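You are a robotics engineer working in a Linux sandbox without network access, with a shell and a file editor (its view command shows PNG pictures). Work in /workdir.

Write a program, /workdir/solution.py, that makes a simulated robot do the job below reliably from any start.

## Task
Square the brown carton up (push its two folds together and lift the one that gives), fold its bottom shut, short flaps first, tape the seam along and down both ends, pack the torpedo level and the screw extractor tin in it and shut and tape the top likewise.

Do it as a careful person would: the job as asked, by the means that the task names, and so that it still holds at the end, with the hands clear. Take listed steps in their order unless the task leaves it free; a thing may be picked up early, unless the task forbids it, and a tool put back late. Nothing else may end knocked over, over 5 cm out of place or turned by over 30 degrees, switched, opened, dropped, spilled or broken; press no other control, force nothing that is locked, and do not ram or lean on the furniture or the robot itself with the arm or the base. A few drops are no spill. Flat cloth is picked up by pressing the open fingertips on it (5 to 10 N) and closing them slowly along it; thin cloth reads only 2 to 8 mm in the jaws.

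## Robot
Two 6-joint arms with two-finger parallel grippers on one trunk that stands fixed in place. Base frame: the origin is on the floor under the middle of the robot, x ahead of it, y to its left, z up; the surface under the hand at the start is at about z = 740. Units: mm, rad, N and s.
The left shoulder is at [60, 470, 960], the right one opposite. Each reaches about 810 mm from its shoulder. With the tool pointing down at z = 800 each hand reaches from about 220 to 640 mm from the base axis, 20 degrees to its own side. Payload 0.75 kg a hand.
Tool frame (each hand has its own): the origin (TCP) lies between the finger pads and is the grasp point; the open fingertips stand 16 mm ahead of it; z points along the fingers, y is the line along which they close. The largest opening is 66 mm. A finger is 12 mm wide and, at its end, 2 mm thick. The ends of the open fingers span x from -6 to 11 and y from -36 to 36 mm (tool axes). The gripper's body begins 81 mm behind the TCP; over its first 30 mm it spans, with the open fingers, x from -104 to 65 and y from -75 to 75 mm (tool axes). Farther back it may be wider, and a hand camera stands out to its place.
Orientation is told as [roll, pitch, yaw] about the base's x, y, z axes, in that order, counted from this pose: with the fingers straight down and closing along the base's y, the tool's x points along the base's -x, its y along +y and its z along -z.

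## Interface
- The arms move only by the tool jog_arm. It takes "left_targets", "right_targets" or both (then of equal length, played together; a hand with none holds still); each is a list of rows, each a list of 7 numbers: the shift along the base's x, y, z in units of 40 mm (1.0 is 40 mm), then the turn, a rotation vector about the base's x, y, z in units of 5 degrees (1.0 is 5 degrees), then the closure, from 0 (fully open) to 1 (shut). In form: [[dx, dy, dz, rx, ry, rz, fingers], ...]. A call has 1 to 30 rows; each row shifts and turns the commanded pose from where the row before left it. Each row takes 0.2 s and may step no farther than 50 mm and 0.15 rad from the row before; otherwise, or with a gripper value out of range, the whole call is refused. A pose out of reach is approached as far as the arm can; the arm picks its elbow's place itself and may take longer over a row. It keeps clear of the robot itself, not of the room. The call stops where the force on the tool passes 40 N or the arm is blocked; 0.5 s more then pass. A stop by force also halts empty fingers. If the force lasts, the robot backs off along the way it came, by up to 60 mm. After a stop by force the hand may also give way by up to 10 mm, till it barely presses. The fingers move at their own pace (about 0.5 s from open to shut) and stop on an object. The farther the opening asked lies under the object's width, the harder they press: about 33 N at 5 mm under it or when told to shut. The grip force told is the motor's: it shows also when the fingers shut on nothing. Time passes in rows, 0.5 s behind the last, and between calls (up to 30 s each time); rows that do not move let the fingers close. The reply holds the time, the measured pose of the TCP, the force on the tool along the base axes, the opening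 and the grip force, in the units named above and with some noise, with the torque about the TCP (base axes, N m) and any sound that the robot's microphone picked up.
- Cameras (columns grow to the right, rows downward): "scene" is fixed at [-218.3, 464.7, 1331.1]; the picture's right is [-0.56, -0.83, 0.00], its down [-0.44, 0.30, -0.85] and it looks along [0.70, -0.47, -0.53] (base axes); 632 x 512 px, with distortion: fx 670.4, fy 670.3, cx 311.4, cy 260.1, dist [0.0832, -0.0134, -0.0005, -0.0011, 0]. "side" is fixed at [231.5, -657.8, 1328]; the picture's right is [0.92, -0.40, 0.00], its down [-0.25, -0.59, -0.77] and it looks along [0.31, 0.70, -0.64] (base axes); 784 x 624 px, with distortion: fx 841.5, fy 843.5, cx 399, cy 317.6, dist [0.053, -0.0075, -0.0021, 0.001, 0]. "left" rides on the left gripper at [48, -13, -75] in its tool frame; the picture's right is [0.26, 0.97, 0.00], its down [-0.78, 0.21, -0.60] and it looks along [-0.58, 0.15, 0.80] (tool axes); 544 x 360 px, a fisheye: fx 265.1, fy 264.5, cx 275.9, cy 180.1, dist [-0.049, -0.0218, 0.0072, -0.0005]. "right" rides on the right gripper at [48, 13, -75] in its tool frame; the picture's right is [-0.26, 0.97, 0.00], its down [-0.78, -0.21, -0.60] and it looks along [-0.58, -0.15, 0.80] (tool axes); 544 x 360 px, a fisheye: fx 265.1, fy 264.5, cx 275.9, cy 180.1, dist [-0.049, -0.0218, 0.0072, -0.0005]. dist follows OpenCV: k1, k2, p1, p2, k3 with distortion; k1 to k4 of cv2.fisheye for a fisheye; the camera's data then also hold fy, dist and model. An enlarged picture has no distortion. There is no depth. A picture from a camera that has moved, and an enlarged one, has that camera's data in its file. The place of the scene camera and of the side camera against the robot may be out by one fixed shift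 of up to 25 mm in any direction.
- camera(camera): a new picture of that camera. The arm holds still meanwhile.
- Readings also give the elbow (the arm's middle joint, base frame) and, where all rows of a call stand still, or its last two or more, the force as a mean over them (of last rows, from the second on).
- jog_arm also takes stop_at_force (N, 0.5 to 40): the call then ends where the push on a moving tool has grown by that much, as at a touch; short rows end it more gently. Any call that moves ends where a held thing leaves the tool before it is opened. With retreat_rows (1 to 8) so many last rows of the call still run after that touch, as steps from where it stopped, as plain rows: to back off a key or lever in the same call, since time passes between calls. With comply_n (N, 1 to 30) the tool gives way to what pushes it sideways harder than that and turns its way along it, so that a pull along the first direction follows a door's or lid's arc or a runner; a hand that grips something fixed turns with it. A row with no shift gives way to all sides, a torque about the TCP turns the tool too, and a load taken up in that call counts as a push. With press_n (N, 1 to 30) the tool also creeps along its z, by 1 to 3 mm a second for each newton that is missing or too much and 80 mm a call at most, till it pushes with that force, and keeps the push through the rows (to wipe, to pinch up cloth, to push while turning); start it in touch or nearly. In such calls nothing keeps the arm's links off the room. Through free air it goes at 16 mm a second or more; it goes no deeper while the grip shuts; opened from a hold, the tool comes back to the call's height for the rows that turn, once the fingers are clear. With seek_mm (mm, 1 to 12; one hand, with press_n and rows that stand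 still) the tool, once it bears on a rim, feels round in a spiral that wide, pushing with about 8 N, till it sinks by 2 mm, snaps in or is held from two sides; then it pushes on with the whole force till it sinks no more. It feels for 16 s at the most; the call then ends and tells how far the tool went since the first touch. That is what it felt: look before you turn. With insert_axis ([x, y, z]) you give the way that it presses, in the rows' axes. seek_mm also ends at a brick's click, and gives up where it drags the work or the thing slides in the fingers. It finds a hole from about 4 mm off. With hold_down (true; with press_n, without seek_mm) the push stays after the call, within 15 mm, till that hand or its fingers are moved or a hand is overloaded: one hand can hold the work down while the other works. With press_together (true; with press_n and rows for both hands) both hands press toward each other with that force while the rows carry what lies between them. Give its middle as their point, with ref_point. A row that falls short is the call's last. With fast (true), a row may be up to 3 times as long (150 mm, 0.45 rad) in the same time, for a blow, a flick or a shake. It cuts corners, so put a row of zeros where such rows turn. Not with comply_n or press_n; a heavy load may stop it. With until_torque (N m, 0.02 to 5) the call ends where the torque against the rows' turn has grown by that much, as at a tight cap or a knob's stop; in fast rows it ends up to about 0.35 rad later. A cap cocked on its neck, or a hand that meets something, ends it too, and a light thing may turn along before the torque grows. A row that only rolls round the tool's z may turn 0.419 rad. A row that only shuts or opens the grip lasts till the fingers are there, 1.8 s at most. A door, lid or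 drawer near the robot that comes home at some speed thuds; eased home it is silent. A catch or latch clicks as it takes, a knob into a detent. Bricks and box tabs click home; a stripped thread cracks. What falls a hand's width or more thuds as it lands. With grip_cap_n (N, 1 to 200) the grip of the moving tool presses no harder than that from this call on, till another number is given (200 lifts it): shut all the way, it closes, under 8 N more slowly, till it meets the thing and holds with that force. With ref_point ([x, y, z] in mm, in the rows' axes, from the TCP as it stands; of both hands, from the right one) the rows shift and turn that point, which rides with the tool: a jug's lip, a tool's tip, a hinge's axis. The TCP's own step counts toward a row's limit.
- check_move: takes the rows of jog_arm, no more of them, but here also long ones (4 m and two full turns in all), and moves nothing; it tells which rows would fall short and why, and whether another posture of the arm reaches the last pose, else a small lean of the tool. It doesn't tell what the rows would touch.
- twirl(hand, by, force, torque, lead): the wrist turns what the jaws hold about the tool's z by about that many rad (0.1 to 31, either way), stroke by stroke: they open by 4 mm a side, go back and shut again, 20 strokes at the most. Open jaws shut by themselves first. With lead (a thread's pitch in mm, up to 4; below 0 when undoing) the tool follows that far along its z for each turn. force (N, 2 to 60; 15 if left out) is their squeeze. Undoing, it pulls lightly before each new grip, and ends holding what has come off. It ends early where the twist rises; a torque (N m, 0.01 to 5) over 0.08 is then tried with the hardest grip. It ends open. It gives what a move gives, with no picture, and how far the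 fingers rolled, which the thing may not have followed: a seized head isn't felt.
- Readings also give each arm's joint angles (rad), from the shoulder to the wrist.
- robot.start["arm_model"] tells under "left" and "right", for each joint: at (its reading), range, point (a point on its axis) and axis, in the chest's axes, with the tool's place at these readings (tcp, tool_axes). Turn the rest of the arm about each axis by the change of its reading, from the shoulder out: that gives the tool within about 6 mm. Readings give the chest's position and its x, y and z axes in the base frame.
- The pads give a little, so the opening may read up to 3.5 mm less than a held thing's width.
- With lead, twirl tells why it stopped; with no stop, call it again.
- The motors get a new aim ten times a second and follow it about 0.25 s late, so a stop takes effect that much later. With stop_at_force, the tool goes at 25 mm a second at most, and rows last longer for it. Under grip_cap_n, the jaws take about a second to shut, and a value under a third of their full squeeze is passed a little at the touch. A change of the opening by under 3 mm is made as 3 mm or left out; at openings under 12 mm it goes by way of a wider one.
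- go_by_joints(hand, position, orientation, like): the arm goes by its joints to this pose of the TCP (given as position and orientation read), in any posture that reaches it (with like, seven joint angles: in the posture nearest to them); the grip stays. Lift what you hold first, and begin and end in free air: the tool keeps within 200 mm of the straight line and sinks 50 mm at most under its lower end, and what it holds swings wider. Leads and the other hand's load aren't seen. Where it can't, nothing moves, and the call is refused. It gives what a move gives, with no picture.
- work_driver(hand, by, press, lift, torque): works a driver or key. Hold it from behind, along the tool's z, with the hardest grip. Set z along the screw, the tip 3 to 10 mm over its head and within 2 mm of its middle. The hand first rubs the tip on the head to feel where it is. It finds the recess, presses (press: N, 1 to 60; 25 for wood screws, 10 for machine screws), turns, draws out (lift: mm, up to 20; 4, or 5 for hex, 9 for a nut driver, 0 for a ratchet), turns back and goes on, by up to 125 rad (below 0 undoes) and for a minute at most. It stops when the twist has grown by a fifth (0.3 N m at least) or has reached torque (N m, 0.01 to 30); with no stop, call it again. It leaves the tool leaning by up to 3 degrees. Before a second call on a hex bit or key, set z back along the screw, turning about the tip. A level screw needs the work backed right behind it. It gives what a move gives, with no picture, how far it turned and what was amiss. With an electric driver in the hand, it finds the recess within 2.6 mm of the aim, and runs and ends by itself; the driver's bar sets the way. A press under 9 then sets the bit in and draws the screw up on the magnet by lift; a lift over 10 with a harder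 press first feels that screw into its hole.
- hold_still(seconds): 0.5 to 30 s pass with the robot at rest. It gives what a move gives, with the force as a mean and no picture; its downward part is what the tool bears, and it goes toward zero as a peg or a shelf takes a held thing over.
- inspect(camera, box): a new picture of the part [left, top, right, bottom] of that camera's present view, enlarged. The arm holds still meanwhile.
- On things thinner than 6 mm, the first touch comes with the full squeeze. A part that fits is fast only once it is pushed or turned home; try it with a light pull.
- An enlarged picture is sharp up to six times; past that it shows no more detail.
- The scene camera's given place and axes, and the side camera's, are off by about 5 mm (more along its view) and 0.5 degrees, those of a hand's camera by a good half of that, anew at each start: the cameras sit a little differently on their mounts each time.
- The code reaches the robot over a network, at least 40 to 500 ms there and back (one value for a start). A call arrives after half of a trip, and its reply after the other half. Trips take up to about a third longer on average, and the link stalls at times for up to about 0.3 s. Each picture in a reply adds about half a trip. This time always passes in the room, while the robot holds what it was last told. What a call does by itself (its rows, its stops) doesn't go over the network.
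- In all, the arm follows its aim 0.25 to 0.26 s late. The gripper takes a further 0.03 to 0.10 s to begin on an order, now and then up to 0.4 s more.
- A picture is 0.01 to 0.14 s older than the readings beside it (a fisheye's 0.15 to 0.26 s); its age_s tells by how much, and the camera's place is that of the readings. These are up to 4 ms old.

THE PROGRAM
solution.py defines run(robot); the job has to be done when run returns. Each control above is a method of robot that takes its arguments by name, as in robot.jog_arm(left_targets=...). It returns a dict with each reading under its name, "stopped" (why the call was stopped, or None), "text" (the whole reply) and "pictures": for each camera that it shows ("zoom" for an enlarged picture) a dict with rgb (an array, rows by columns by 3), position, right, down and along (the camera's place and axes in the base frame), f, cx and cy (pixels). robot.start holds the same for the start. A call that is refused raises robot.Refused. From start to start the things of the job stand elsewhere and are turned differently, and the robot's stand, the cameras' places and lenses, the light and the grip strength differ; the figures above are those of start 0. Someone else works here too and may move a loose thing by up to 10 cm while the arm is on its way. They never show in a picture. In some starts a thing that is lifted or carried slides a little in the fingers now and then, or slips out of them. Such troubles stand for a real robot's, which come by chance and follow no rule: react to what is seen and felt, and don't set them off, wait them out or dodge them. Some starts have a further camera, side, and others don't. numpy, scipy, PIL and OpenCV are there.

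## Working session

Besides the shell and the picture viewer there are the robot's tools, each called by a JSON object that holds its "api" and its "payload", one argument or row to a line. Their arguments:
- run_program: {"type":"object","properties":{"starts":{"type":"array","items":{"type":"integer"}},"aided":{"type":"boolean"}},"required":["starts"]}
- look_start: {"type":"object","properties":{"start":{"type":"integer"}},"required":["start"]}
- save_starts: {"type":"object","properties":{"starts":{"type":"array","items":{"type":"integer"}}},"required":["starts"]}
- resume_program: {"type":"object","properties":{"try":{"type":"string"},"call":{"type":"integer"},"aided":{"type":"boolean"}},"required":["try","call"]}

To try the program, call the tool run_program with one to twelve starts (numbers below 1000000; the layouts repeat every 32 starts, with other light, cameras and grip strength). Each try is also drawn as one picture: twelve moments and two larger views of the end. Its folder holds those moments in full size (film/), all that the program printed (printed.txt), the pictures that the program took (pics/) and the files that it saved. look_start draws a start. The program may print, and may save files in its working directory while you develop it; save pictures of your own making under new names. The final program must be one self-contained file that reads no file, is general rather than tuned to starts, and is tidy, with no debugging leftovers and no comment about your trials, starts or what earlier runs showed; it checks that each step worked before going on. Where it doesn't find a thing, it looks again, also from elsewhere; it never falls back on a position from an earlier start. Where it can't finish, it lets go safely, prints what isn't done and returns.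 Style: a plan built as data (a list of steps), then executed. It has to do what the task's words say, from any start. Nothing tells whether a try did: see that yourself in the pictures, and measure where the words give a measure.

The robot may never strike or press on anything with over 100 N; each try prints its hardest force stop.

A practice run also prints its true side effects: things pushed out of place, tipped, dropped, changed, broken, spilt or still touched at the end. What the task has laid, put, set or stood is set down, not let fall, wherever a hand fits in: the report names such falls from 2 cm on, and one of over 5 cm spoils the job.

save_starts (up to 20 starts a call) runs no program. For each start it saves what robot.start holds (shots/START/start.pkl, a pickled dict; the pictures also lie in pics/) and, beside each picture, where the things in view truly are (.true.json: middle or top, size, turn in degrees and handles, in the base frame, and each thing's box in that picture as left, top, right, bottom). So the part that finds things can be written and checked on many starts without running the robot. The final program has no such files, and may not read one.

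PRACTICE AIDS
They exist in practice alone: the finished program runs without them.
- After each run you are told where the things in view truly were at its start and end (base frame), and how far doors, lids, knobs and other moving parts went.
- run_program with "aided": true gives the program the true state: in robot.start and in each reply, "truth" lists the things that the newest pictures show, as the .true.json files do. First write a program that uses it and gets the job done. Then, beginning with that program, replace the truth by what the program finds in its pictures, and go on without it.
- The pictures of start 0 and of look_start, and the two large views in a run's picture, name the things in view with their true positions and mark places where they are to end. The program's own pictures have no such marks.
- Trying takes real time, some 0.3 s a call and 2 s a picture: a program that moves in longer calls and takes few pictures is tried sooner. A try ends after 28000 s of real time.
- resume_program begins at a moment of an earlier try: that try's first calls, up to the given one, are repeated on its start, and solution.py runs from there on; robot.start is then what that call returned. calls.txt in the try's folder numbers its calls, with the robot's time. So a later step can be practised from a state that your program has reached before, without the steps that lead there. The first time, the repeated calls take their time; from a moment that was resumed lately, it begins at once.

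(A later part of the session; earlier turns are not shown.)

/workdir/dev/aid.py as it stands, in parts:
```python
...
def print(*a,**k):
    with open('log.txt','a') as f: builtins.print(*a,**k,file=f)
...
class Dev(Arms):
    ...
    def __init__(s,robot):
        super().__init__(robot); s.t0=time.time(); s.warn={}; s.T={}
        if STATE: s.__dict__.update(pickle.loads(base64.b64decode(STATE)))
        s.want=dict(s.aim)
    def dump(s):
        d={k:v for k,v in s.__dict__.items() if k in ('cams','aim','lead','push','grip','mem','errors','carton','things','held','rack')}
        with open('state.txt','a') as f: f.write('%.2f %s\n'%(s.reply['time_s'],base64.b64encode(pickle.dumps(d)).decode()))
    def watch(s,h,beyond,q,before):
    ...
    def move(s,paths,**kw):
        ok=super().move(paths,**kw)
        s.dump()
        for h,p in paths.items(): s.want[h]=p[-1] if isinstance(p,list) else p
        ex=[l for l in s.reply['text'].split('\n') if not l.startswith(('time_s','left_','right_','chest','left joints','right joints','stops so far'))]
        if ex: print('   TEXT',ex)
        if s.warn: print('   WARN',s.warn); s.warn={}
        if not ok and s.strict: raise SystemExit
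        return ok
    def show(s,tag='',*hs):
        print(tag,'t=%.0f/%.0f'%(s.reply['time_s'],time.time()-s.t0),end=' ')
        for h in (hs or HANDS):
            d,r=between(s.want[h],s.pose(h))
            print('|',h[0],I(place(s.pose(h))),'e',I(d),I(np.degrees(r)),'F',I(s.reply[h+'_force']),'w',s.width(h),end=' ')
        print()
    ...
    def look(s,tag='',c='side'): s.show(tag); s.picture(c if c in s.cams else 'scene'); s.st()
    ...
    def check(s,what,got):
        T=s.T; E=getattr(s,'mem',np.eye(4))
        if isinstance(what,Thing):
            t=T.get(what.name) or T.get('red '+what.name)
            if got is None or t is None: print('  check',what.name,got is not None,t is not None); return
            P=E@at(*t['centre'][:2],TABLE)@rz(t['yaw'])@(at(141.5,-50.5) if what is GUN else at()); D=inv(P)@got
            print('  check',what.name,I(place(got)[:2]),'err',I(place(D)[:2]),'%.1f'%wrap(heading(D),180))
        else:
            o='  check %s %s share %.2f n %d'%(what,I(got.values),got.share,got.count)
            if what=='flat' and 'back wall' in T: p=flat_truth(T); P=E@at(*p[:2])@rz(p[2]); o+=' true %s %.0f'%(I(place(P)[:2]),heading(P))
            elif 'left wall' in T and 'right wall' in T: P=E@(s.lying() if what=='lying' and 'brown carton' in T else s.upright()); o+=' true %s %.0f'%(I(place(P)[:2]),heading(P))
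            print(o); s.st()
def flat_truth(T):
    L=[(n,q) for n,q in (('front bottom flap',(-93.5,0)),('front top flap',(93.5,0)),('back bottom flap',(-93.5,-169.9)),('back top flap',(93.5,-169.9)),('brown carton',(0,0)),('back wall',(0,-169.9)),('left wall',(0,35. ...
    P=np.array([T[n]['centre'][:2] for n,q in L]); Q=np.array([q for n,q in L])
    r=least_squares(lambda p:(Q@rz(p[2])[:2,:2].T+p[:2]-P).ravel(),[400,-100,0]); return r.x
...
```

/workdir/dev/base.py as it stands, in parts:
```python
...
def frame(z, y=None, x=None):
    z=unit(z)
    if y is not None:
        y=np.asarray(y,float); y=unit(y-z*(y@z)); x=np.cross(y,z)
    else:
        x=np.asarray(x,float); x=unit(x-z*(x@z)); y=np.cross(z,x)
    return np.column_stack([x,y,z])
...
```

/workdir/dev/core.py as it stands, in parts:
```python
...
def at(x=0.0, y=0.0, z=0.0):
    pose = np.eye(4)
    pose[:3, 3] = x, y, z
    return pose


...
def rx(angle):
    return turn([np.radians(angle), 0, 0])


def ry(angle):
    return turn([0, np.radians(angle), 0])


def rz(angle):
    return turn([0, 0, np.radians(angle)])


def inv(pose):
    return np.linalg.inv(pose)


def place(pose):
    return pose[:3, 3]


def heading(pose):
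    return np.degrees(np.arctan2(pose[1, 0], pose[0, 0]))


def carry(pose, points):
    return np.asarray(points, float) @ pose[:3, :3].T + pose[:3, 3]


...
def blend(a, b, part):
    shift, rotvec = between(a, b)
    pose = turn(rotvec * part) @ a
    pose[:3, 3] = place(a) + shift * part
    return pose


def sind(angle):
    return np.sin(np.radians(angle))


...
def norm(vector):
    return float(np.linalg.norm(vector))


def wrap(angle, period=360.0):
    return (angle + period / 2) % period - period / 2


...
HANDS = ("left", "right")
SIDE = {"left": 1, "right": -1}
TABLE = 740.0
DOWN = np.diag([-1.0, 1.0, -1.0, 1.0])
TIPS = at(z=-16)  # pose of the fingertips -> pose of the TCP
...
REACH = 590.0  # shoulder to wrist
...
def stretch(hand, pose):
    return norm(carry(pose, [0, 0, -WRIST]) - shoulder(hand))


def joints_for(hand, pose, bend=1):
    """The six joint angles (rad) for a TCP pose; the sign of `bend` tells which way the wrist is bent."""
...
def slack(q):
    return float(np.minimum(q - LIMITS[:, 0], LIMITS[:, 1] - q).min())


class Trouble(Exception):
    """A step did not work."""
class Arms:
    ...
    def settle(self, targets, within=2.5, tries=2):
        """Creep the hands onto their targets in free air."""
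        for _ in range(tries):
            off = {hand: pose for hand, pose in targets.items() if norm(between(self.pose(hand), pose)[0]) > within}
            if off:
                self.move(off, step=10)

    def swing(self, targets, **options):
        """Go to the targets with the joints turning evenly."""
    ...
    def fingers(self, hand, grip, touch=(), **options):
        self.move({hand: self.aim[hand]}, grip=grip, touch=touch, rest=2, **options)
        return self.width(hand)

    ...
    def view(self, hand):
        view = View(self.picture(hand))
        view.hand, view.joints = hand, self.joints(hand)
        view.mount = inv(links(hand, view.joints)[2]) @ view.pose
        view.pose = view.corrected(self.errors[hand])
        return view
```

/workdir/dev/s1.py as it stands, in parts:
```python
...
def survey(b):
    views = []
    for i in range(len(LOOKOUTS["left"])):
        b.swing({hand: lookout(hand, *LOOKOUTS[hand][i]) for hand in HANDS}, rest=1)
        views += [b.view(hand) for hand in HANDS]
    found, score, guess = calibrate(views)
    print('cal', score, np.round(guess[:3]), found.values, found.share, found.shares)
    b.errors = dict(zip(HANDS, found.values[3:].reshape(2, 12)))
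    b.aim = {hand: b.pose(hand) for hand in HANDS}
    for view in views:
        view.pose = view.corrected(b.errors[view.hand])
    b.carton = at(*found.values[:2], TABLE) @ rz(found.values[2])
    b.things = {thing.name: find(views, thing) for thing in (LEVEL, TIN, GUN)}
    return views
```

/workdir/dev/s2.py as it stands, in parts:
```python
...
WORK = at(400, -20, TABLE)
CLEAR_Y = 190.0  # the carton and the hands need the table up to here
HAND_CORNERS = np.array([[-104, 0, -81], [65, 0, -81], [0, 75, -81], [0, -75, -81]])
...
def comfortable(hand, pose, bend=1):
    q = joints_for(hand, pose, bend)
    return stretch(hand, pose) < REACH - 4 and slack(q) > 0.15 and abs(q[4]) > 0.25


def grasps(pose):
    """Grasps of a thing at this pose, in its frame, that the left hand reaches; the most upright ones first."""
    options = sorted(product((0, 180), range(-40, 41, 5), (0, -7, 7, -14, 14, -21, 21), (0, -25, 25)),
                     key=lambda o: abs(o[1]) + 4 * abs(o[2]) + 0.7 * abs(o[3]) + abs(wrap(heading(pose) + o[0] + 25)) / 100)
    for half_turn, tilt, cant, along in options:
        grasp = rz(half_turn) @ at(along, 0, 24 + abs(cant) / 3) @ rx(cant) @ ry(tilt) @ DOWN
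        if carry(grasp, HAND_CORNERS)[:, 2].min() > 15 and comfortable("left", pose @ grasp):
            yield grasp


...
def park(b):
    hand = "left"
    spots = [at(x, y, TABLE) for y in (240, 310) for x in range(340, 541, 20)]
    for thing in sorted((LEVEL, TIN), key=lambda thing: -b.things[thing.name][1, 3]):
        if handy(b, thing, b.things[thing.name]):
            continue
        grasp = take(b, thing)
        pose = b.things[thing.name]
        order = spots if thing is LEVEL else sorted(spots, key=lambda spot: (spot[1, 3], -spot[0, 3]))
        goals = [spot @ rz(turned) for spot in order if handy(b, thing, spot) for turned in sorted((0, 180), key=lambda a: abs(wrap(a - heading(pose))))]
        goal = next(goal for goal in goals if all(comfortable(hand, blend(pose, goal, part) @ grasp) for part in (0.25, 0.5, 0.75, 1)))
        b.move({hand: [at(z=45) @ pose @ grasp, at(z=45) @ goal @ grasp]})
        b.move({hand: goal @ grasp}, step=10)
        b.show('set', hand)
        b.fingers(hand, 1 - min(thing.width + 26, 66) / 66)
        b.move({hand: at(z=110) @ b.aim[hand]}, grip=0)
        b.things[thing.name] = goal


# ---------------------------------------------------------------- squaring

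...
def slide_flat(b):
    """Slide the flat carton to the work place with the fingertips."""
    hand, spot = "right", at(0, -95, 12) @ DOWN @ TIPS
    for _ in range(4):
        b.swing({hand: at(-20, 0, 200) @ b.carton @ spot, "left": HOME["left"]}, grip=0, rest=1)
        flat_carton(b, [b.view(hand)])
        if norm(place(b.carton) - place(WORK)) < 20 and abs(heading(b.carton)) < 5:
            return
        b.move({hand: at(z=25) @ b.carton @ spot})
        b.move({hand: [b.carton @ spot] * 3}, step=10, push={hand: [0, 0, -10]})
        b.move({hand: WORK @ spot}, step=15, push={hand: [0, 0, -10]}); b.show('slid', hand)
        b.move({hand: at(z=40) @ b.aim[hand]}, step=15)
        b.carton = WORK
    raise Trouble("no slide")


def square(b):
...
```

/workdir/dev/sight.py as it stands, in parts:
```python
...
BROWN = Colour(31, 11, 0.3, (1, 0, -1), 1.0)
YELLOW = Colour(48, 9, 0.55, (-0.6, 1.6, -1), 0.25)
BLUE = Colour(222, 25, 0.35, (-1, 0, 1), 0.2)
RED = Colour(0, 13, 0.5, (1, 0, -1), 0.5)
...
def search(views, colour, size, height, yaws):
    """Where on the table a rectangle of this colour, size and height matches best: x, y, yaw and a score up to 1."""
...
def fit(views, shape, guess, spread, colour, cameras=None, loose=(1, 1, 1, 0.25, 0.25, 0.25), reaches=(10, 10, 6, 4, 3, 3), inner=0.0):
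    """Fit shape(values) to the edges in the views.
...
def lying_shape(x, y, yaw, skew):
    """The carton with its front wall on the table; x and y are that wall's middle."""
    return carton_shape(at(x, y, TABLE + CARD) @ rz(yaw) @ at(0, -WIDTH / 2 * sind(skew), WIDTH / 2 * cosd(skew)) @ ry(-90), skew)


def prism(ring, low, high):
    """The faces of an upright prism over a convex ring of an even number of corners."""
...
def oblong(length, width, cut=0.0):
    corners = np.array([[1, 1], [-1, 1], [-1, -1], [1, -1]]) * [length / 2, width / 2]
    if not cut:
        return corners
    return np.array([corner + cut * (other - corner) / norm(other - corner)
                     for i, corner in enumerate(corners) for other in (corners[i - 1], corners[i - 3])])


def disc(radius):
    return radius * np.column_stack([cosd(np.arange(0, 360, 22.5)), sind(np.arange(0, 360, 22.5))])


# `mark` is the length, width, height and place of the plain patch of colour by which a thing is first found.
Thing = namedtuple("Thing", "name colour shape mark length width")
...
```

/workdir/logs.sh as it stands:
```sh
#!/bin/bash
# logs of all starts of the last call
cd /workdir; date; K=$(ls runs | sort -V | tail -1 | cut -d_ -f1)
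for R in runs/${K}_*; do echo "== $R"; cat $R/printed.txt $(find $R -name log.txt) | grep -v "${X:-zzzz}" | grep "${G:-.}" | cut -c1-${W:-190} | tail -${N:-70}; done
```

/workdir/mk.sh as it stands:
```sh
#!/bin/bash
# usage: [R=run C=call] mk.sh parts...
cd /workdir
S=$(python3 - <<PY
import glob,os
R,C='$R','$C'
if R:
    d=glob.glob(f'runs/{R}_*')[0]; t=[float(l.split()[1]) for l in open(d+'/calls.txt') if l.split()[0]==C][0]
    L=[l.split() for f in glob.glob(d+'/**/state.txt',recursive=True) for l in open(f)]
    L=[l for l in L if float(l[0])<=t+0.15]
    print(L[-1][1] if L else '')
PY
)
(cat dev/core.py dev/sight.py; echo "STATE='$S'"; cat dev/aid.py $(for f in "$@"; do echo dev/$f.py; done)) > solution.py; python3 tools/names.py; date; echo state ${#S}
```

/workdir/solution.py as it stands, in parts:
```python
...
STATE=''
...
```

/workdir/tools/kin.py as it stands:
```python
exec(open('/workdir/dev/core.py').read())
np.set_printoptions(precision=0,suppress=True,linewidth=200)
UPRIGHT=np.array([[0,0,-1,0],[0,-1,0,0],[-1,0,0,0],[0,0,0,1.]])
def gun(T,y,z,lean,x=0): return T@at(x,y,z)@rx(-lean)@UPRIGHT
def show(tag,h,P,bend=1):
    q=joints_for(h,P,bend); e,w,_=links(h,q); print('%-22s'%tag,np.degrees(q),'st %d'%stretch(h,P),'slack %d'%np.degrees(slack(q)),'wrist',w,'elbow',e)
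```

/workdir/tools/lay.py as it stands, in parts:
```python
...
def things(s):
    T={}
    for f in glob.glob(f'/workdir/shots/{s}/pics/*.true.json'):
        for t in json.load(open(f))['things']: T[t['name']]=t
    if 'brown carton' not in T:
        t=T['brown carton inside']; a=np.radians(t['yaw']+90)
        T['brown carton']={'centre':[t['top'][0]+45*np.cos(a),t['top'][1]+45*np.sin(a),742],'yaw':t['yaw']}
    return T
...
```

{"api": "run_program", "payload": {
  "starts": [19,24],
  "aided": true
}}

```text
start 19: the program ran to its end; ended at 71 s after 39 calls; force stops 0; side effects: screw extractor tin was let fall 3 cm into its place; picture: runs/050_start19/film.png
truly, at the start (base frame, mm): brown carton middle [356.0, -142.0, 742.0], turned -91.0 degrees; torpedo level middle [343.0, 150.0, 759.0], turned -143.0 degrees; brown carton inside top [311.0, -141.0, 828.0], turned -91.0 degrees; screw extractor tin middle [520.0, 143.0, 755.0], turned -100.0 degrees; brown carton left wall middle [357.0, -106.0, 749.0], turned to 2.0 degrees (shut 90.0, open 0.0); brown carton left bottom flap middle [267.0, -105.0, 749.0], turned to 0.0 degrees (shut 90.0, open 0.0); brown carton front bottom flap middle [262.0, -140.0, 742.0], turned to 0.0 degrees (shut 90.0, open 0.0); brown carton left top flap middle [447.0, -108.0, 749.0], turned to 0.0 degrees (shut 90.0, open 0.0); brown carton front top flap middle [450.0, -143.0, 742.0], turned to 0.0 degrees (shut 90.0, open 0.0); brown carton back wall middle [353.0, -311.0, 752.0], turned to 178.0 degrees (shut 90.0, open 0.0); brown carton back bottom flap middle [259.0, -310.0, 752.0], turned to 0.0 degrees (shut 90.0, open 0.0); brown carton back top flap middle [447.0, -313.0, 752.0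], turned to 0.0 degrees (shut 90.0, open 0.0); brown carton right wall middle [352.0, -347.0, 745.0], turned to 2.0 degrees (shut 90.0, open 0.0); brown carton right bottom flap middle [263.0, -345.0, 745.0], turned to -0.0 degrees (shut 90.0, open 0.0); brown carton right top flap middle [442.0, -348.0, 745.0], turned to -0.0 degrees (shut 90.0, open 0.0)
truly, at the end (base frame, mm): brown carton middle [356.0, -142.0, 742.0], turned -91.0 degrees; torpedo level middle [338.0, 239.0, 759.0], turned 179.0 degrees; brown carton inside top [311.0, -141.0, 828.0], turned -91.0 degrees; screw extractor tin middle [524.0, 175.0, 755.0], turned -128.0 degrees; red tape gun middle [518.0, -537.0, 769.0], turned -8.0 degrees; brown carton right top flap middle [442.0, -348.0, 745.0], turned to -0.0 degrees (shut 90.0, open 0.0); brown carton back top flap middle [447.0, -313.0, 752.0], turned to 0.0 degrees (shut 90.0, open 0.0); brown carton right wall middle [352.0, -347.0, 745.0], turned to 2.0 degrees (shut 90.0, open 0.0); brown carton left top flap middle [447.0, -108.0, 749.0], turned to 0.0 degrees (shut 90.0, open 0.0); brown carton back wall middle [353.0, -311.0, 752.0], turned to 178.0 degrees (shut 90.0, open 0.0); brown carton left wall middle [357.0, -106.0, 749.0], turned to 2.0 degrees (shut 90.0, open 0.0); brown carton front top flap middle [450.0, -143.0, 742.0], turned to 0.0 degrees (shut 90.0, open 0.0); brown carton right bottom flap middle [263.0, -345.0, 745.0], turned to -0.0 degrees (shut 90.0, open 0.0); brown carton back bottom flap middle [259.0, -310.0, 752.0], turned to 0.0 degrees (shut 90.0, open 0.0); brown carton left bottom flap middle [267.0, -105.0, 749.0], turned to 0.0 degrees (shut 90.0, open 0.0); leaflet middle [717.0, -166.0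, 873.0], turned -95.0 degrees
truly, parts that move: brown carton left wall turns from 90 (shut) to 0 (open) degrees: 2 at the start, 2 to 2 on the way, 2 at the end; brown carton left bottom flap turns from 90 (shut) to 0 (open) degrees: 0 at the start, 0 to 0 on the way, 0 at the end; brown carton front bottom flap turns from 90 (shut) to 0 (open) degrees: 0 at the start, 0 to 0 on the way, 0 at the end; brown carton left top flap turns from 90 (shut) to 0 (open) degrees: 0 at the start, 0 to 0 on the way, 0 at the end; brown carton front top flap turns from 90 (shut) to 0 (open) degrees: 0 at the start, 0 to 0 on the way, 0 at the end; brown carton back wall turns from 90 (shut) to 0 (open) degrees: 178 at the start, 178 to 178 on the way, 178 at the end; brown carton back bottom flap turns from 90 (shut) to 0 (open) degrees: 0 at the start, 0 to 0 on the way, 0 at the end; brown carton back top flap turns from 90 (shut) to 0 (open) degrees: 0 at the start, 0 to 0 on the way, 0 at the end

start 24: the program crashed; ended at 39 s after 22 calls; force stops 0; side effects: none; picture: runs/050_start24/film.png
truly, at the start (base frame, mm): brown carton middle [420.0, -165.0, 742.0], turned -90.0 degrees; torpedo level middle [654.0, 104.0, 759.0], turned -88.0 degrees; brown carton inside top [375.0, -165.0, 828.0], turned -90.0 degrees; screw extractor tin middle [353.0, 1.0, 755.0], turned -172.0 degrees; brown carton back wall middle [420.0, -335.0, 752.0], turned to 178.0 degrees (shut 90.0, open 0.0); brown carton back bottom flap middle [326.0, -335.0, 752.0], turned to 0.0 degrees (shut 90.0, open 0.0); brown carton front bottom flap middle [326.0, -165.0, 742.0], turned to 0.0 degrees (shut 90.0, open 0.0); brown carton back top flap middle [514.0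, -335.0, 752.0], turned to 0.0 degrees (shut 90.0, open 0.0); brown carton left bottom flap middle [330.0, -130.0, 749.0], turned to 0.0 degrees (shut 90.0, open 0.0); brown carton left wall middle [420.0, -130.0, 749.0], turned to 2.0 degrees (shut 90.0, open 0.0); brown carton front top flap middle [514.0, -165.0, 742.0], turned to 0.0 degrees (shut 90.0, open 0.0); brown carton left top flap middle [510.0, -130.0, 749.0], turned to 0.0 degrees (shut 90.0, open 0.0); red tape gun middle [463.0, -613.0, 769.0], turned 5.0 degrees
truly, at the end (base frame, mm): brown carton middle [420.0, -165.0, 742.0], turned -90.0 degrees; torpedo level middle [654.0, 104.0, 759.0], turned -88.0 degrees; brown carton inside top [375.0, -165.0, 828.0], turned -90.0 degrees; screw extractor tin middle [353.0, 1.0, 755.0], turned -172.0 degrees; red tape gun middle [463.0, -613.0, 769.0], turned 5.0 degrees; brown carton right wall middle [420.0, -370.0, 745.0], turned to 2.0 degrees (shut 90.0, open 0.0); brown carton back wall middle [420.0, -335.0, 752.0], turned to 178.0 degrees (shut 90.0, open 0.0); brown carton back top flap middle [514.0, -335.0, 752.0], turned to 0.0 degrees (shut 90.0, open 0.0); brown carton right bottom flap middle [330.0, -370.0, 745.0], turned to -0.0 degrees (shut 90.0, open 0.0); brown carton back bottom flap middle [326.0, -335.0, 752.0], turned to 0.0 degrees (shut 90.0, open 0.0); brown carton front top flap middle [514.0, -165.0, 742.0], turned to 0.0 degrees (shut 90.0, open 0.0); brown carton front bottom flap middle [326.0, -165.0, 742.0], turned to 0.0 degrees (shut 90.0, open 0.0)
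truly, parts that move: brown carton back wall turns from 90 (shut) to 0 (open) degrees: 178 at the start, 178 to 178 on the way, 178 at the end; brown carton back bottom flap turns from 90 (shut) to 0 (open) degrees: 0 at the start, 0 to 0 on the way, 0 at the end; brown carton front bottom flap turns from 90 (shut) to 0 (open) degrees: 0 at the start, 0 to 0 on the way, 0 at the end; brown carton back top flap turns from 90 (shut) to 0 (open) degrees: 0 at the start, 0 to 0 on the way, 0 at the end; brown carton left bottom flap turns from 90 (shut) to 0 (open) degrees: 0 at the start, 0 to 0 on the way, 0 at the end; brown carton left wall turns from 90 (shut) to 0 (open) degrees: 2 at the start, 2 to 2 on the way, 2 at the end; brown carton front top flap turns from 90 (shut) to 0 (open) degrees: 0 at the start, 0 to 0 on the way, 0 at the end; brown carton left top flap turns from 90 (shut) to 0 (open) degrees: 0 at the start, 0 to 0 on the way, 0 at the end
Traceback (most recent call last):
  File "solution.py", line 650, in run
    try: main(b)
         ~~~~^^^
  File "solution.py", line 829, in main
    begin(b); park(b); slide_flat(b); square(b)
              ~~~~^^^
  File "solution.py", line 766, in park
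    grasp = take(b, thing)
  File "solution.py", line 739, in take
    grasp = next(grasps(pose))
StopIteration
```

```bash
cd /workdir && ./logs.sh
```

```text
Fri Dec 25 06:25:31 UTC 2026
== runs/050_start19
cal 0.7188053131103516 [ 348. -147.    0.] [ 361.18 -139.18   -0.93   -0.01   -0.39    0.49   -1.22   -1.31   -0.17    1.43   -1.27    1.17   -0.15   -0.15   -0.14   -0.94   -0.56    0.28   
    0.05    0.37    0.13] 0.9170222854433381 [0.88 0.99 0.84 0.98 0.83 0.99 0.89 1.   0.89 0.92 0.9  0.96 0.89 1.  ]
  check torpedo level (348 153) err (0 0) 0.1
  check screw extractor tin (526 146) err (-1 1) -0.1
  check tape gun (657 -604) err (0 0) 0.3
  check torpedo level (344 152) err (3 -2) -0.3
grip t=50/64 | l (343 153 764) e (0 0 0) (0 0 0) F (-3 4 6) w 21.3 
set t=54/70 | l (340 241 768) e (0 1 4) (0 0 -1) F (3 -1 3) w 21.3 
  check screw extractor tin (525 148) err (-2 0) -0.1
grip t=68/85 | l (524 150 764) e (0 1 -1) (0 0 0) F (-3 1 6) w 51.5 
   TEXT ['stopped in row 10 (left hand): the held thing left the tool; the commanded pose is now the measured one']
== runs/050_start24
Traceback (most recent call last):
  File "solution.py", line 650, in run
    try: main(b)
         ~~~~^^^
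  File "solution.py", line 829, in main
    begin(b); park(b); slide_flat(b); square(b)
              ~~~~^^^
  File "solution.py", line 766, in park
    grasp = take(b, thing)
  File "solution.py", line 739, in take
    grasp = next(grasps(pose))
StopIteration
cal 0.6596167087554932 [ 420. -163.    3.] [ 424.83 -163.91    0.06    0.78    0.25   -0.16   -2.93   -1.15   -3.97   -1.65   -0.07    1.81   -0.08   -0.23   -0.06   -0.15   -0.3    -0.07   
   -0.08    0.14    0.16] 0.8831427150671308 [0.82 0.98 0.82 0.99 0.71 0.98 0.92 0.85 0.92 0.93 0.81 0.92 0.66 0.98]
  check torpedo level (661 107) err (-1 2) -0.4
  check screw extractor tin (357 2) err (0 0) 0.6
  check tape gun (613 -652) err (-1 -2) -0.5
```

```bash
cd /workdir && python3 - <<'E'
s=open('dev/sight.py').read()
a=s.index('# `mark` is')
s=s[:a]+'''# `mark` is the length, width and height of the patch of colour by which a thing is first found.
Thing = namedtuple("Thing", "name colour mark length forms")
# One way in which a thing can lie: its shape, its width between the fingers and its frame as seen from the mark.
Form = namedtuple("Form", "shape width origin")
Sighting = namedtuple("Sighting", "pose form")
TRAPEZOID = prism([[79.5, -18.5], [79.5, -5.5], [50, 18.5], [-50, 18.5], [-79.5, -5.5], [-79.5, -18.5]], -11, 11)
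LEVEL = Thing("torpedo level", YELLOW, (150, 30, 20), 159,
              [Form(carry(at(z=18.5) @ rx(90), TRAPEZOID), 22, at()), Form(carry(at(z=11), TRAPEZOID), 37, at()),
               Form(carry(at(z=11), TRAPEZOID), 37, rz(180))])
TIN = Thing("screw extractor tin", BLUE, (110, 56, 20), 110, [Form(prism(oblong(110, 52, 4), 0, 30), 52, at())])
# The gun's frame lies in its roller: x points from the handle to the roller, y to the side with the roll, z along the roller.
GUN_SHAPE = np.concatenate([prism(oblong(129, 22) + [-229.5, 32], -14, 14), prism(disc(54.5) + [-104, 59.3], -24, 24)])
GUN = Thing("tape gun", RED, (130, 30, 35), 295,
            [Form(carry(at(z=29), GUN_SHAPE), 22, rz(angle) @ at(229.5, -32)) for angle in (0, 180)])


def find(views, thing):
    """Where and how a thing lies on the table, or None if the views don't show it."""
    x, y, yaw, score = search(views, thing.colour, thing.mark[:2], thing.mark[2], range(-90, 90, 6))
    best, most = None, 0
    for form in thing.forms if score > 0.25 else ():
        rough = at(x, y, TABLE) @ rz(yaw) @ form.origin
        found = fit(views, lambda values: carry(rough @ at(*values[:2]) @ rz(values[2]), form.shape),
                    np.zeros(3), [20, 20, 10], thing.colour, reaches=(20, 14, 9, 6, 4, 3, 3))
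        merit = found.share * np.sqrt(found.count) * (1.1 if form is thing.forms[0] else 1)
        if found.share > 0.5 and found.count > 15 and merit > most:
            best, most = Sighting(rough @ at(*found.values[:2]) @ rz(found.values[2]), form), merit
    return best
'''
open('dev/sight.py','w').write(s)
s=open('dev/s2.py').read()
a=s.index('def grasps('); b=s.index('# ---------------------------------------------------------------- squaring')
s=s[:a]+'''def closure(width):
    return 1 - min(width, 66) / 66


def reach_for(thing, pose):
    """The most upright grasp of a thing that the left hand reaches, and that grasp as it is once the fingers have shut."""
    shifts = np.linspace(-1, 1, 5) * (thing.length / 2 - 28)
    options = sorted(product((0, 180), range(-45, 46, 5), range(-28, 29, 7), shifts),
                     key=lambda o: abs(o[1]) + 4 * abs(o[2]) + 0.7 * abs(o[3]) + abs(wrap(heading(pose) + o[0] + 25)) / 100)
    for half_turn, tilt, cant, along in options:
        point = rz(half_turn) @ at(along, 0, 24 + abs(cant) / 3)
        grasp = point @ rx(cant) @ ry(tilt) @ DOWN
        if carry(grasp, HAND_CORNERS)[:, 2].min() > 15 and comfortable("left", pose @ grasp):
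            return grasp, point @ ry(tilt) @ DOWN
    raise Trouble(f"the {thing.name} lies out of reach")


def spine(thing, pose):
    return carry(pose, np.linspace([-thing.length / 2, 0, 0], [thing.length / 2, 0, 0], 9))


def handy(b, thing, pose):
    """Whether a thing at this pose is out of the carton's way and can be taken from straight above."""
    other = TIN if thing is LEVEL else LEVEL
    width, beside = b.things[thing.name].form.width, b.things[other.name]
    gap = np.linalg.norm(spine(thing, pose)[:, None] - spine(other, beside.pose), axis=2).min() - (width + beside.form.width) / 2
    return spine(thing, pose)[:, 1].min() - width / 2 > CLEAR_Y and gap > 25 and stretch("left", pose @ at(z=24) @ DOWN) < REACH - 15


def spot(b, hand, thing):
    """Look for a thing from where the hand is, then from elsewhere. Tells whether it lies where it was thought to."""
    before = b.things[thing.name]
    seen, elsewhere = find([b.view(hand)], thing), list(SEARCH_PLACES[hand])
    b.check(thing, seen)
    stays = seen is not None and before is not None and norm(place(seen.pose) - place(before.pose)) < 15
    while seen is None and elsewhere:
        b.move({hand: at(z=max(0, 1040 - b.aim[hand][2, 3])) @ b.aim[hand]})
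        b.swing({hand: at(*elsewhere.pop(0), 1040) @ DOWN}, rest=1)
        seen = find([b.view(hand)], thing)
    if seen is None:
        raise Trouble(f"the {thing.name} is nowhere to be seen")
    b.things[thing.name] = seen
    return stays and abs(wrap(heading(seen.pose) - heading(before.pose), 180)) < 12


SEARCH_PLACES = {"left": [(400, 260), (440, 120), (300, 40), (500, 330), (300, 420)],
                 "right": [(420, -540), (380, -330), (480, -640), (300, -620), (330, -120)]}


def take(b, thing):
    """Grip a thing with the left hand; gives the grasp in the thing's frame."""
    hand = "left"
    for _ in range(6):
        pose = b.things[thing.name].pose
        b.swing({hand: at(z=40) @ pose @ reach_for(thing, pose)[0] @ at(z=-90)}, grip=0, rest=1)
        if not spot(b, hand, thing):
            continue
        pose, form = b.things[thing.name]
        grasp, held = reach_for(thing, pose)
        near = at(z=20) @ pose @ grasp @ at(z=-30)
        b.swing({hand: near}, grip=closure(form.width + 30))
        b.settle({hand: near})
        b.move({hand: pose @ grasp}, step=10)
        if norm(place(b.pose(hand)) - place(pose @ grasp)) < 10 and abs(b.fingers(hand, 1) - form.width) < 7:
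            b.show('grip', hand)
            return held
        b.show('MISS', hand)
        b.fingers(hand, closure(form.width + 30))
        b.move({hand: at(z=100) @ b.aim[hand]})
    raise Trouble(f"the {thing.name} could not be gripped")


def bring(b, thing, grasp, way):
    """Carry the gripped thing through these poses and set it down at the last. Tells whether it stayed in the fingers."""
    hand, form = "left", b.things[thing.name].form
    held = b.move({hand: [pose @ grasp for pose in way[:-1]]}) and b.width(hand) > form.width - 8
    held = held and b.move({hand: at(z=-3) @ way[-1] @ grasp}, step=10) and b.width(hand) > form.width - 8
    b.show('set' if held else 'DROPPED', hand)
    where = b.pose(hand) @ inv(grasp)
    b.things[thing.name] = Sighting(at(*place(where)[:2], TABLE) @ rz(heading(where)), form)
    b.fingers(hand, closure(form.width + 20))
    b.move({hand: at(z=max(0, 880 - b.aim[hand][2, 3])) @ b.aim[hand]})
    return held


def park(b):
    """Put the things that go into the carton out of its way."""
    spots = [at(x, y, TABLE) for y in (240, 310) for x in range(340, 541, 20)]
    for thing in sorted((LEVEL, TIN), key=lambda thing: -b.things[thing.name].pose[1, 3]):
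        order = spots if thing is LEVEL else sorted(spots, key=lambda spot: (spot[1, 3], -spot[0, 3]))
        for _ in range(5):
            if handy(b, thing, b.things[thing.name].pose):
                break
            grasp = take(b, thing)
            pose = b.things[thing.name].pose
            goals = [spot @ rz(turned) for spot in order if handy(b, thing, spot)
                     for turned in sorted((0, 180), key=lambda angle: abs(wrap(angle - heading(pose))))]
            goal = next(goal for goal in goals if all(slack(joints_for("left", blend(pose, goal, part) @ grasp)) > 0.1
                                                      for part in np.linspace(0, 1, 20)))
            bring(b, thing, grasp, [at(z=45) @ pose, at(z=45) @ goal, goal])
            b.fingers("left", 0)
            spot(b, "left", thing)


'''+s[b:]
s=s.replace('hand, spot = "right"','hand, patch = "right"').replace('b.carton @ spot','b.carton @ patch').replace('WORK @ spot','WORK @ patch')
s=s.replace("key=lambda spot: (spot[1, 3], -spot[0, 3])","key=lambda goal: (goal[1, 3], -goal[0, 3])").replace("[spot @ rz(turned) for spot in order if handy(b, thing, spot)","[goal @ rz(turned) for goal in order if handy(b, thing, goal)")
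open('dev/s2.py','w').write(s)
s=open('dev/aid.py').read()
s=s.replace("D=inv(P)@got\n","w=got.form.width; got=got.pose; D=inv(P)@got\n").replace("'%.1f'%wrap(heading(D),180))","'%.1f'%wrap(heading(D),180),w,t['tilt'])")
s=s.replace("if not ok and s.strict: raise SystemExit","if not ok and s.strict and 'left the tool' not in s.reply['text']: raise SystemExit")
s=s.replace("        with open('state.txt','a')","        if 'things' in d: d['things']={n:t and (t.pose,[i for T in (LEVEL,TIN,GUN) for i,f in enumerate(T.forms) if f is t.form][0]) for n,t in d['things'].items()}\n        with open('state.txt','a')")
s=s.replace("        s.want=dict(s.aim)\n","        if STATE and hasattr(s,'things'): s.things={T.name:s.things[T.name] and Sighting(s.things[T.name][0],T.forms[s.things[T.name][1]]) for T in (LEVEL,TIN,GUN)}\n        s.want=dict(s.aim)\n",1)
open('dev/aid.py','w').write(s)
s=open('dev/s1.py').read().replace("found.values, found.share, found.shares)","found.values[:3], found.share, found.shares.min())"); open('dev/s1.py','w').write(s)
E
cat > dev/s3.py <<'E'


# ---------------------------------------------------------------- turning and short flaps


def fork(hand, frame, x, z, dip, roll=0, depth=0, width=66):
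    """A hand at its end of the carton: the lower fingertip lies at x and z on the end wall, `depth` inside it."""
    side = SIDE[hand]
    return frame @ at(x, side * (123.5 - depth), z) @ ry(roll) @ rx(side * (dip - 90)) @ DOWN @ at(y=-side * width / 2) @ TIPS


def forks(*stops):
    return {hand: [fork(hand, *stop) for stop in stops] for hand in HANDS}


def fork_pair(*stop):
    return {hand: fork(hand, *stop) for hand in HANDS}


def squeeze(frame, force):
    return {hand: -SIDE[hand] * force * frame[:3, 1] for hand in HANDS}


def lying_carton(b, views, skew=0.0):
    guess = [*place(b.carton)[:2], heading(b.carton), skew]
    found = fit(views, lambda values: lying_shape(*values), guess, [20, 20, 6, 8], BROWN, reaches=(20, 14, 9, 6, 4, 3, 3))
    b.carton = at(*found.values[:2], TABLE) @ rz(found.values[2])
    b.check('lying', found)
    return found.values[3]


def both_views(b):
    return [b.view(hand) for hand in HANDS]


def stand(b):
    b.swing(fork_pair(b.carton @ at(z=215), 0, 0, 35, 0, -90), grip=0, rest=1)
    skew = lying_carton(b, both_views(b), 4)
    lying = b.carton @ at(0, -85 * sind(skew), 88)
    upright = WORK @ at(z=137) @ ry(90)
    b.move(forks((lying, -30, 0, 0, 0, -25)))
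    b.settle(fork_pair(lying, -30, 0, 0, 0, -25))
    b.move(forks((lying, -30, 0, 0, 0, 2)), step=8, touch=HANDS)
    b.move(forks(*[(lying, -30, 0, 0, 0, 2)] * 3), push=squeeze(lying, 14)); b.look('squeeze')
    high = [at(z=925 - frame[2, 3]) @ frame for frame in (lying, upright)]
    b.move(forks((high[0], -30, 0, 0, 0, 2)), step=15, push=squeeze(lying, 14))
    b.move(forks(*[(blend(*high, part), -30, 0, 0, 0, 2) for part in np.linspace(0, 1, 16)[1:]]), push=squeeze(WORK, 14)); b.look('turned')
    b.move(forks((upright, -30, 0, 0, 0, 2)), step=10, push=squeeze(WORK, 14)); b.look('down')
    rim = WORK @ at(z=184)
    b.move(forks(*[(rim, 0, -17, -10, roll, 2) for roll in range(90, -1, -15)]), push=squeeze(WORK, 14)); b.look('rolled')


def short_flaps(b, rim, goal, deep):
    b.move(forks(*[(rim, 0, -17, dip, 0, 2) for dip in range(0, 71, 10)]), push=squeeze(rim, 14)); b.look('70')
    for part in np.linspace(0, 1, 4)[1:]:
        b.move(forks((at(z=3) @ blend(rim, goal, part), 0, -17, 70, 0, 2)), step=12, push=squeeze(blend(rim, goal, part), 12))
    b.move(forks(*[(goal, 0, -17, 70, 0, 2)] * 2), push=squeeze(goal, 12)); b.look('yawed')
    b.move(forks((goal, 0, -17, 72, 0, -6)), step=10)
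    b.move({hand: fork(hand, goal, 0, -57, 72, 0, -3) for hand in deep}, step=10, touch=HANDS); b.look('deep')
    b.move({hand: [fork(hand, goal, 0, -47, 76, 0, 0, 44), fork(hand, goal, 0, -40, 80, 0, 0, 26)] for hand in deep}, step=5, touch=HANDS, grip=closure(26)); b.look('pinch')
    b.move({hand: fork(hand, goal, 0, -40, 80, 0, -10) for hand in deep}, step=5, touch=HANDS, grip=0)
    b.move(forks((goal, 0, 65, 75, 0, -15)), step=12); b.look('out')
E
cat > dev/m.py <<'E'
def begin(b):
    survey(b); p=flat_truth(b.ALL); b.mem=b.carton@inv(at(*p[:2],TABLE)@rz(p[2])); b.T=b.ALL
    for t in (LEVEL,TIN,GUN): b.check(t,b.things[t.name])
def main(b):
    begin(b); park(b); slide_flat(b); square(b); stand(b)
E
./mk.sh s1 s2 s3 m
cat > /tmp/o.py <<'E'
exec(open('/workdir/tools/kin.py').read())
GRIP=at(-186,32,-1)@ry(-36)@DOWN
def hold(T,tilt,slew,y=40): return T@at(62,y,0)@rz(slew)@ry(tilt)@rz(180)@DOWN@TIPS
res=[]
for x in (380,400,420):
 for y in range(-160,1,20):
  for psi in range(20,66,5):
    worst=[]; 
    for top in (929,848):
        T=at(x,y,top)@rz(psi)
        Ps=[gun(T,*p)@GRIP for p in ((-160,-62,0),(-135,0,0),(-123,12,-10),(0,12,0),(123,12,40),(135,0,50),(135,-62,50),(150,-62,30))]
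        best=None
        for bend in (1,-1):
            Q=np.array([joints_for('right',P,bend) for P in Ps])
            m=(min(slack(q) for q in Q)*57,np.abs(Q[:,4]).min()*57,bend)
            if best is None or m[0]>best[0]: best=m
        st=max(stretch('right',P) for P in Ps); wr=min(np.hypot(*carry(P,[0,0,-200])[:2]) for P in Ps)
        L=hold(T,50,0); q=joints_for('left',L)
        worst.append((st,*best,wr,stretch('left',L),slack(q)*57,q[4]*57))
    w=np.array(worst)
    if w[:,0].max()<580 and w[:,5].max()<590: print(x,y,psi,w.round().astype(int).tolist())
E
python3 /tmp/o.py
```

```text
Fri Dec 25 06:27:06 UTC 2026
state 0
380 -160 60 [[505, 37, 42, 1, 126, 584, 17, 74], [466, 51, 31, 1, 126, 575, 12, 67]]
380 -160 65 [[524, 36, 39, -1, 159, 567, 22, 67], [487, 45, 36, 1, 159, 557, 17, 60]]
380 -140 55 [[490, 29, 37, 1, 73, 589, 15, 81], [449, 45, 24, 1, 73, 579, 11, 74]]
380 -140 60 [[508, 36, 40, 1, 106, 570, 21, 73], [470, 49, 29, 1, 106, 561, 16, 66]]
380 -140 65 [[527, 35, 40, 1, 139, 553, 26, 66], [490, 48, 34, 1, 139, 543, 20, 59]]
380 -120 55 [[493, 24, 35, 1, 53, 575, 20, 79], [453, 41, 22, 1, 53, 566, 15, 72]]
380 -120 60 [[512, 35, 39, 1, 86, 557, 25, 72], [474, 47, 27, 1, 86, 547, 19, 65]]
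380 -120 65 [[531, 34, 40, 1, 119, 539, 29, 65], [495, 47, 32, 1, 119, 529, 23, 59]]
380 -100 50 [[509, 7, 33, 1, 11, 582, 18, 86], [485, 16, 18, 1, 11, 572, 13, 79]]
380 -100 55 [[498, 20, 35, 1, 33, 562, 24, 78], [458, 35, 21, 1, 33, 553, 18, 72]]
380 -100 60 [[517, 31, 38, 1, 66, 544, 28, 71], [479, 44, 25, 1, 66, 534, 22, 65]]
380 -100 65 [[536, 33, 40, 1, 99, 526, 32, 65], [500, 46, 30, 1, 99, 515, 25, 59]]
380 -80 45 [[556, 0, 28, 1, 56, 589, 15, 92], [534, 4, 17, 1, 56, 579, 11, 85]]
380 -80 50 [[527, 3, 33, 1, 23, 569, 22, 84], [504, 9, 18, 1, 23, 559, 16, 78]]
380 -80 55 [[503, 16, 34, 1, 13, 550, 27, 78], [473, 28, 20, 1, 13, 540, 21, 71]]
380 -80 60 [[522, 27, 37, 1, 46, 531, 31, 71], [484, 41, 24, 1, 46, 521, 24, 65]]
380 -80 65 [[542, 32, 40, 1, 79, 513, 35, 65], [505, 45, 29, 1, 79, 502, 28, 59]]
380 -60 45 [[575, 4, 27, 1, 68, 577, 20, 91], [554, 10, 17, 1, 68, 567, 14, 84]]
380 -60 50 [[546, -1, 31, 1, 41, 557, 25, 84], [523, 1, 18, 1, 41, 547, 19, 77]]
380 -60 55 [[516, 11, 34, 1, 8, 538, 30, 77], [493, 22, 20, 1, 8, 527, 23, 71]]
380 -60 60 [[528, 23, 37, 1, 26, 519, 34, 71], [491, 37, 23, 1, 26, 508, 27, 65]]
380 -60 65 [[548, 31, 40, 1, 59, 500, 37, 65], [512, 43, 28, 1, 59, 489, 30, 59]]
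380 -40 50 [[565, -5, 30, 1, 58, 545, 28, 84], [543, -5, 19, 1, 58, 535, 22, 77]]
380 -40 55 [[535, 8, 34, 1, 28, 526, 32, 77], [512, 15, 20, 1, 28, 515, 25, 71]]
380 -40 60 [[535, 19, 36, 1, 6, 507, 36, 71], [498, 32, 23, 1, 6, 496, 29, 65]]
380 -40 65 [[555, 29, 39, 1, 39, 488, 40, 66], [519, 40, 27, 1, 39, 477, 32, 60]]
380 -20 55 [[554, 4, 34, 1, 47, 515, 35, 78], [531, 9, 20, 1, 47, 504, 27, 71]]
380 -20 60 [[542, 15, 37, 1, 14, 495, 38, 72], [506, 26, 23, 1, 14, 484, 31, 65]]
380 -20 65 [[562, 25, 39, 1, 19, 477, 42, 66], [527, 37, 27, 1, 19, 465, 34, 60]]
380 0 55 [[572, 1, 34, 1, 60, 504, 37, 78], [551, 4, 21, 1, 60, 493, 29, 71]]
380 0 60 [[550, 12, 37, 1, 34, 485, 40, 72], [519, 21, 23, 1, 34, 473, 32, 66]]
380 0 65 [[570, 22, 40, 1, 3, 466, 44, 67], [536, 34, 26, 1, 3, 454, 35, 61]]
400 -160 65 [[541, 34, 36, -1, 160, 581, 18, 70], [505, 45, 34, 1, 160, 571, 13, 63]]
400 -140 60 [[525, 35, 41, 1, 107, 585, 17, 76], [488, 48, 30, 1, 107, 575, 12, 70]]
400 -140 65 [[544, 35, 36, -1, 140, 567, 23, 69], [508, 45, 34, 1, 140, 557, 17, 62]]
400 -120 60 [[529, 34, 40, 1, 88, 571, 21, 75], [492, 47, 28, 1, 88, 562, 16, 68]]
400 -120 65 [[548, 33, 37, -1, 120, 553, 26, 68], [512, 44, 34, 1, 120, 543, 20, 62]]
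400 -100 55 [[514, 23, 36, 1, 40, 577, 19, 82], [475, 38, 23, 1, 40, 568, 14, 75]]
400 -100 60 [[533, 33, 39, 1, 68, 558, 25, 74], [496, 44, 27, 1, 68, 549, 19, 68]]
400 -100 65 [[553, 32, 37, 1, 101, 540, 29, 68], [517, 43, 32, 1, 101, 530, 23, 61]]
400 -80 50 [[526, 7, 33, 1, 37, 585, 17, 88], [502, 15, 19, 1, 37, 575, 12, 81]]
400 -80 55 [[519, 19, 35, 1, 27, 565, 23, 81], [481, 32, 22, 1, 27, 555, 17, 74]]
400 -80 60 [[538, 29, 38, 1, 50, 546, 28, 74], [502, 41, 26, 1, 50, 536, 21, 68]]
400 -80 65 [[558, 31, 38, 1, 81, 528, 32, 67], [523, 41, 31, 1, 81, 517, 25, 61]]
400 -60 50 [[544, 3, 33, 1, 50, 573, 21, 87], [522, 8, 19, 1, 50, 563, 15, 80]]
400 -60 55 [[524, 15, 35, 1, 25, 553, 26, 80], [491, 26, 21, 1, 25, 543, 20, 74]]
400 -60 60 [[544, 25, 38, 1, 32, 534, 31, 74], [508, 39, 25, 1, 32, 524, 24, 67]]
400 -60 65 [[564, 29, 38, 1, 62, 516, 34, 68], [529, 40, 30, 1, 62, 505, 27, 61]]
400 -40 50 [[563, -1, 32, 1, 67, 561, 24, 87], [542, 2, 19, 1, 67, 552, 18, 80]]
400 -40 55 [[533, 11, 35, 1, 36, 542, 29, 80], [510, 20, 21, 1, 36, 532, 22, 74]]
400 -40 60 [[551, 22, 38, 1, 20, 523, 33, 74], [515, 35, 25, 1, 20, 512, 26, 68]]
400 -40 65 [[571, 28, 39, 1, 43, 504, 37, 68], [536, 39, 29, 1, 43, 493, 29, 62]]
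400 -20 55 [[552, 7, 36, 1, 53, 531, 31, 80], [530, 14, 22, 1, 53, 521, 24, 74]]
400 -20 60 [[558, 18, 38, 1, 24, 512, 35, 74], [523, 29, 25, 1, 24, 501, 28, 68]]
400 -20 65 [[578, 26, 40, 1, 26, 493, 39, 68], [544, 37, 29, 1, 26, 482, 31, 62]]
400 0 55 [[571, 4, 36, 1, 71, 521, 33, 80], [549, 9, 22, 1, 71, 510, 26, 74]]
400 0 60 [[565, 15, 39, 1, 39, 501, 37, 75], [531, 24, 25, 1, 39, 490, 30, 68]]
420 -140 65 [[561, 34, 33, -1, 144, 581, 18, 72], [526, 41, 31, 1, 144, 572, 13, 65]]
420 -120 60 [[545, 32, 39, 1, 94, 586, 16, 79], [510, 44, 30, 1, 94, 577, 11, 72]]
420 -120 65 [[565, 34, 34, -1, 125, 568, 22, 71], [530, 40, 31, 1, 125, 558, 16, 65]]
420 -100 60 [[550, 31, 40, 1, 77, 574, 21, 78], [514, 43, 29, 1, 77, 564, 15, 71]]
420 -100 65 [[569, 32, 34, -1, 106, 555, 26, 70], [535, 39, 32, 1, 106, 545, 19, 64]]
420 -80 55 [[535, 22, 37, 1, 45, 581, 18, 84], [498, 35, 23, 1, 45, 571, 13, 77]]
420 -80 60 [[555, 30, 40, 1, 60, 562, 24, 77], [519, 42, 28, 1, 60, 552, 18, 70]]
420 -80 65 [[575, 29, 35, -1, 88, 543, 29, 70], [541, 38, 32, 1, 88, 533, 22, 64]]
420 -60 50 [[544, 6, 35, 1, 65, 589, 15, 91], [521, 13, 20, 1, 65, 579, 11, 84]]
420 -60 55 [[541, 18, 37, 1, 44, 569, 22, 84], [504, 29, 23, 1, 44, 560, 16, 77]]
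420 -60 60 [[560, 27, 40, 1, 47, 550, 27, 77], [526, 39, 27, 1, 47, 540, 21, 70]]
420 -40 50 [[563, 2, 34, 1, 79, 578, 19, 90], [541, 7, 21, 1, 79, 568, 14, 83]]
420 -40 55 [[547, 14, 37, 1, 51, 558, 25, 83], [511, 24, 23, 1, 51, 548, 19, 76]]
420 -40 60 [[567, 24, 40, 1, 40, 539, 30, 77], [532, 36, 27, 1, 40, 529, 23, 70]]
420 -20 55 [[554, 10, 37, 1, 64, 548, 27, 83], [529, 18, 23, 1, 64, 538, 21, 76]]
420 -20 60 [[574, 20, 40, 1, 42, 528, 32, 77], [540, 32, 26, 1, 42, 518, 25, 70]]
420 0 55 [[570, 7, 38, 1, 80, 538, 30, 83], [548, 13, 24, 1, 80, 527, 23, 76]]
```

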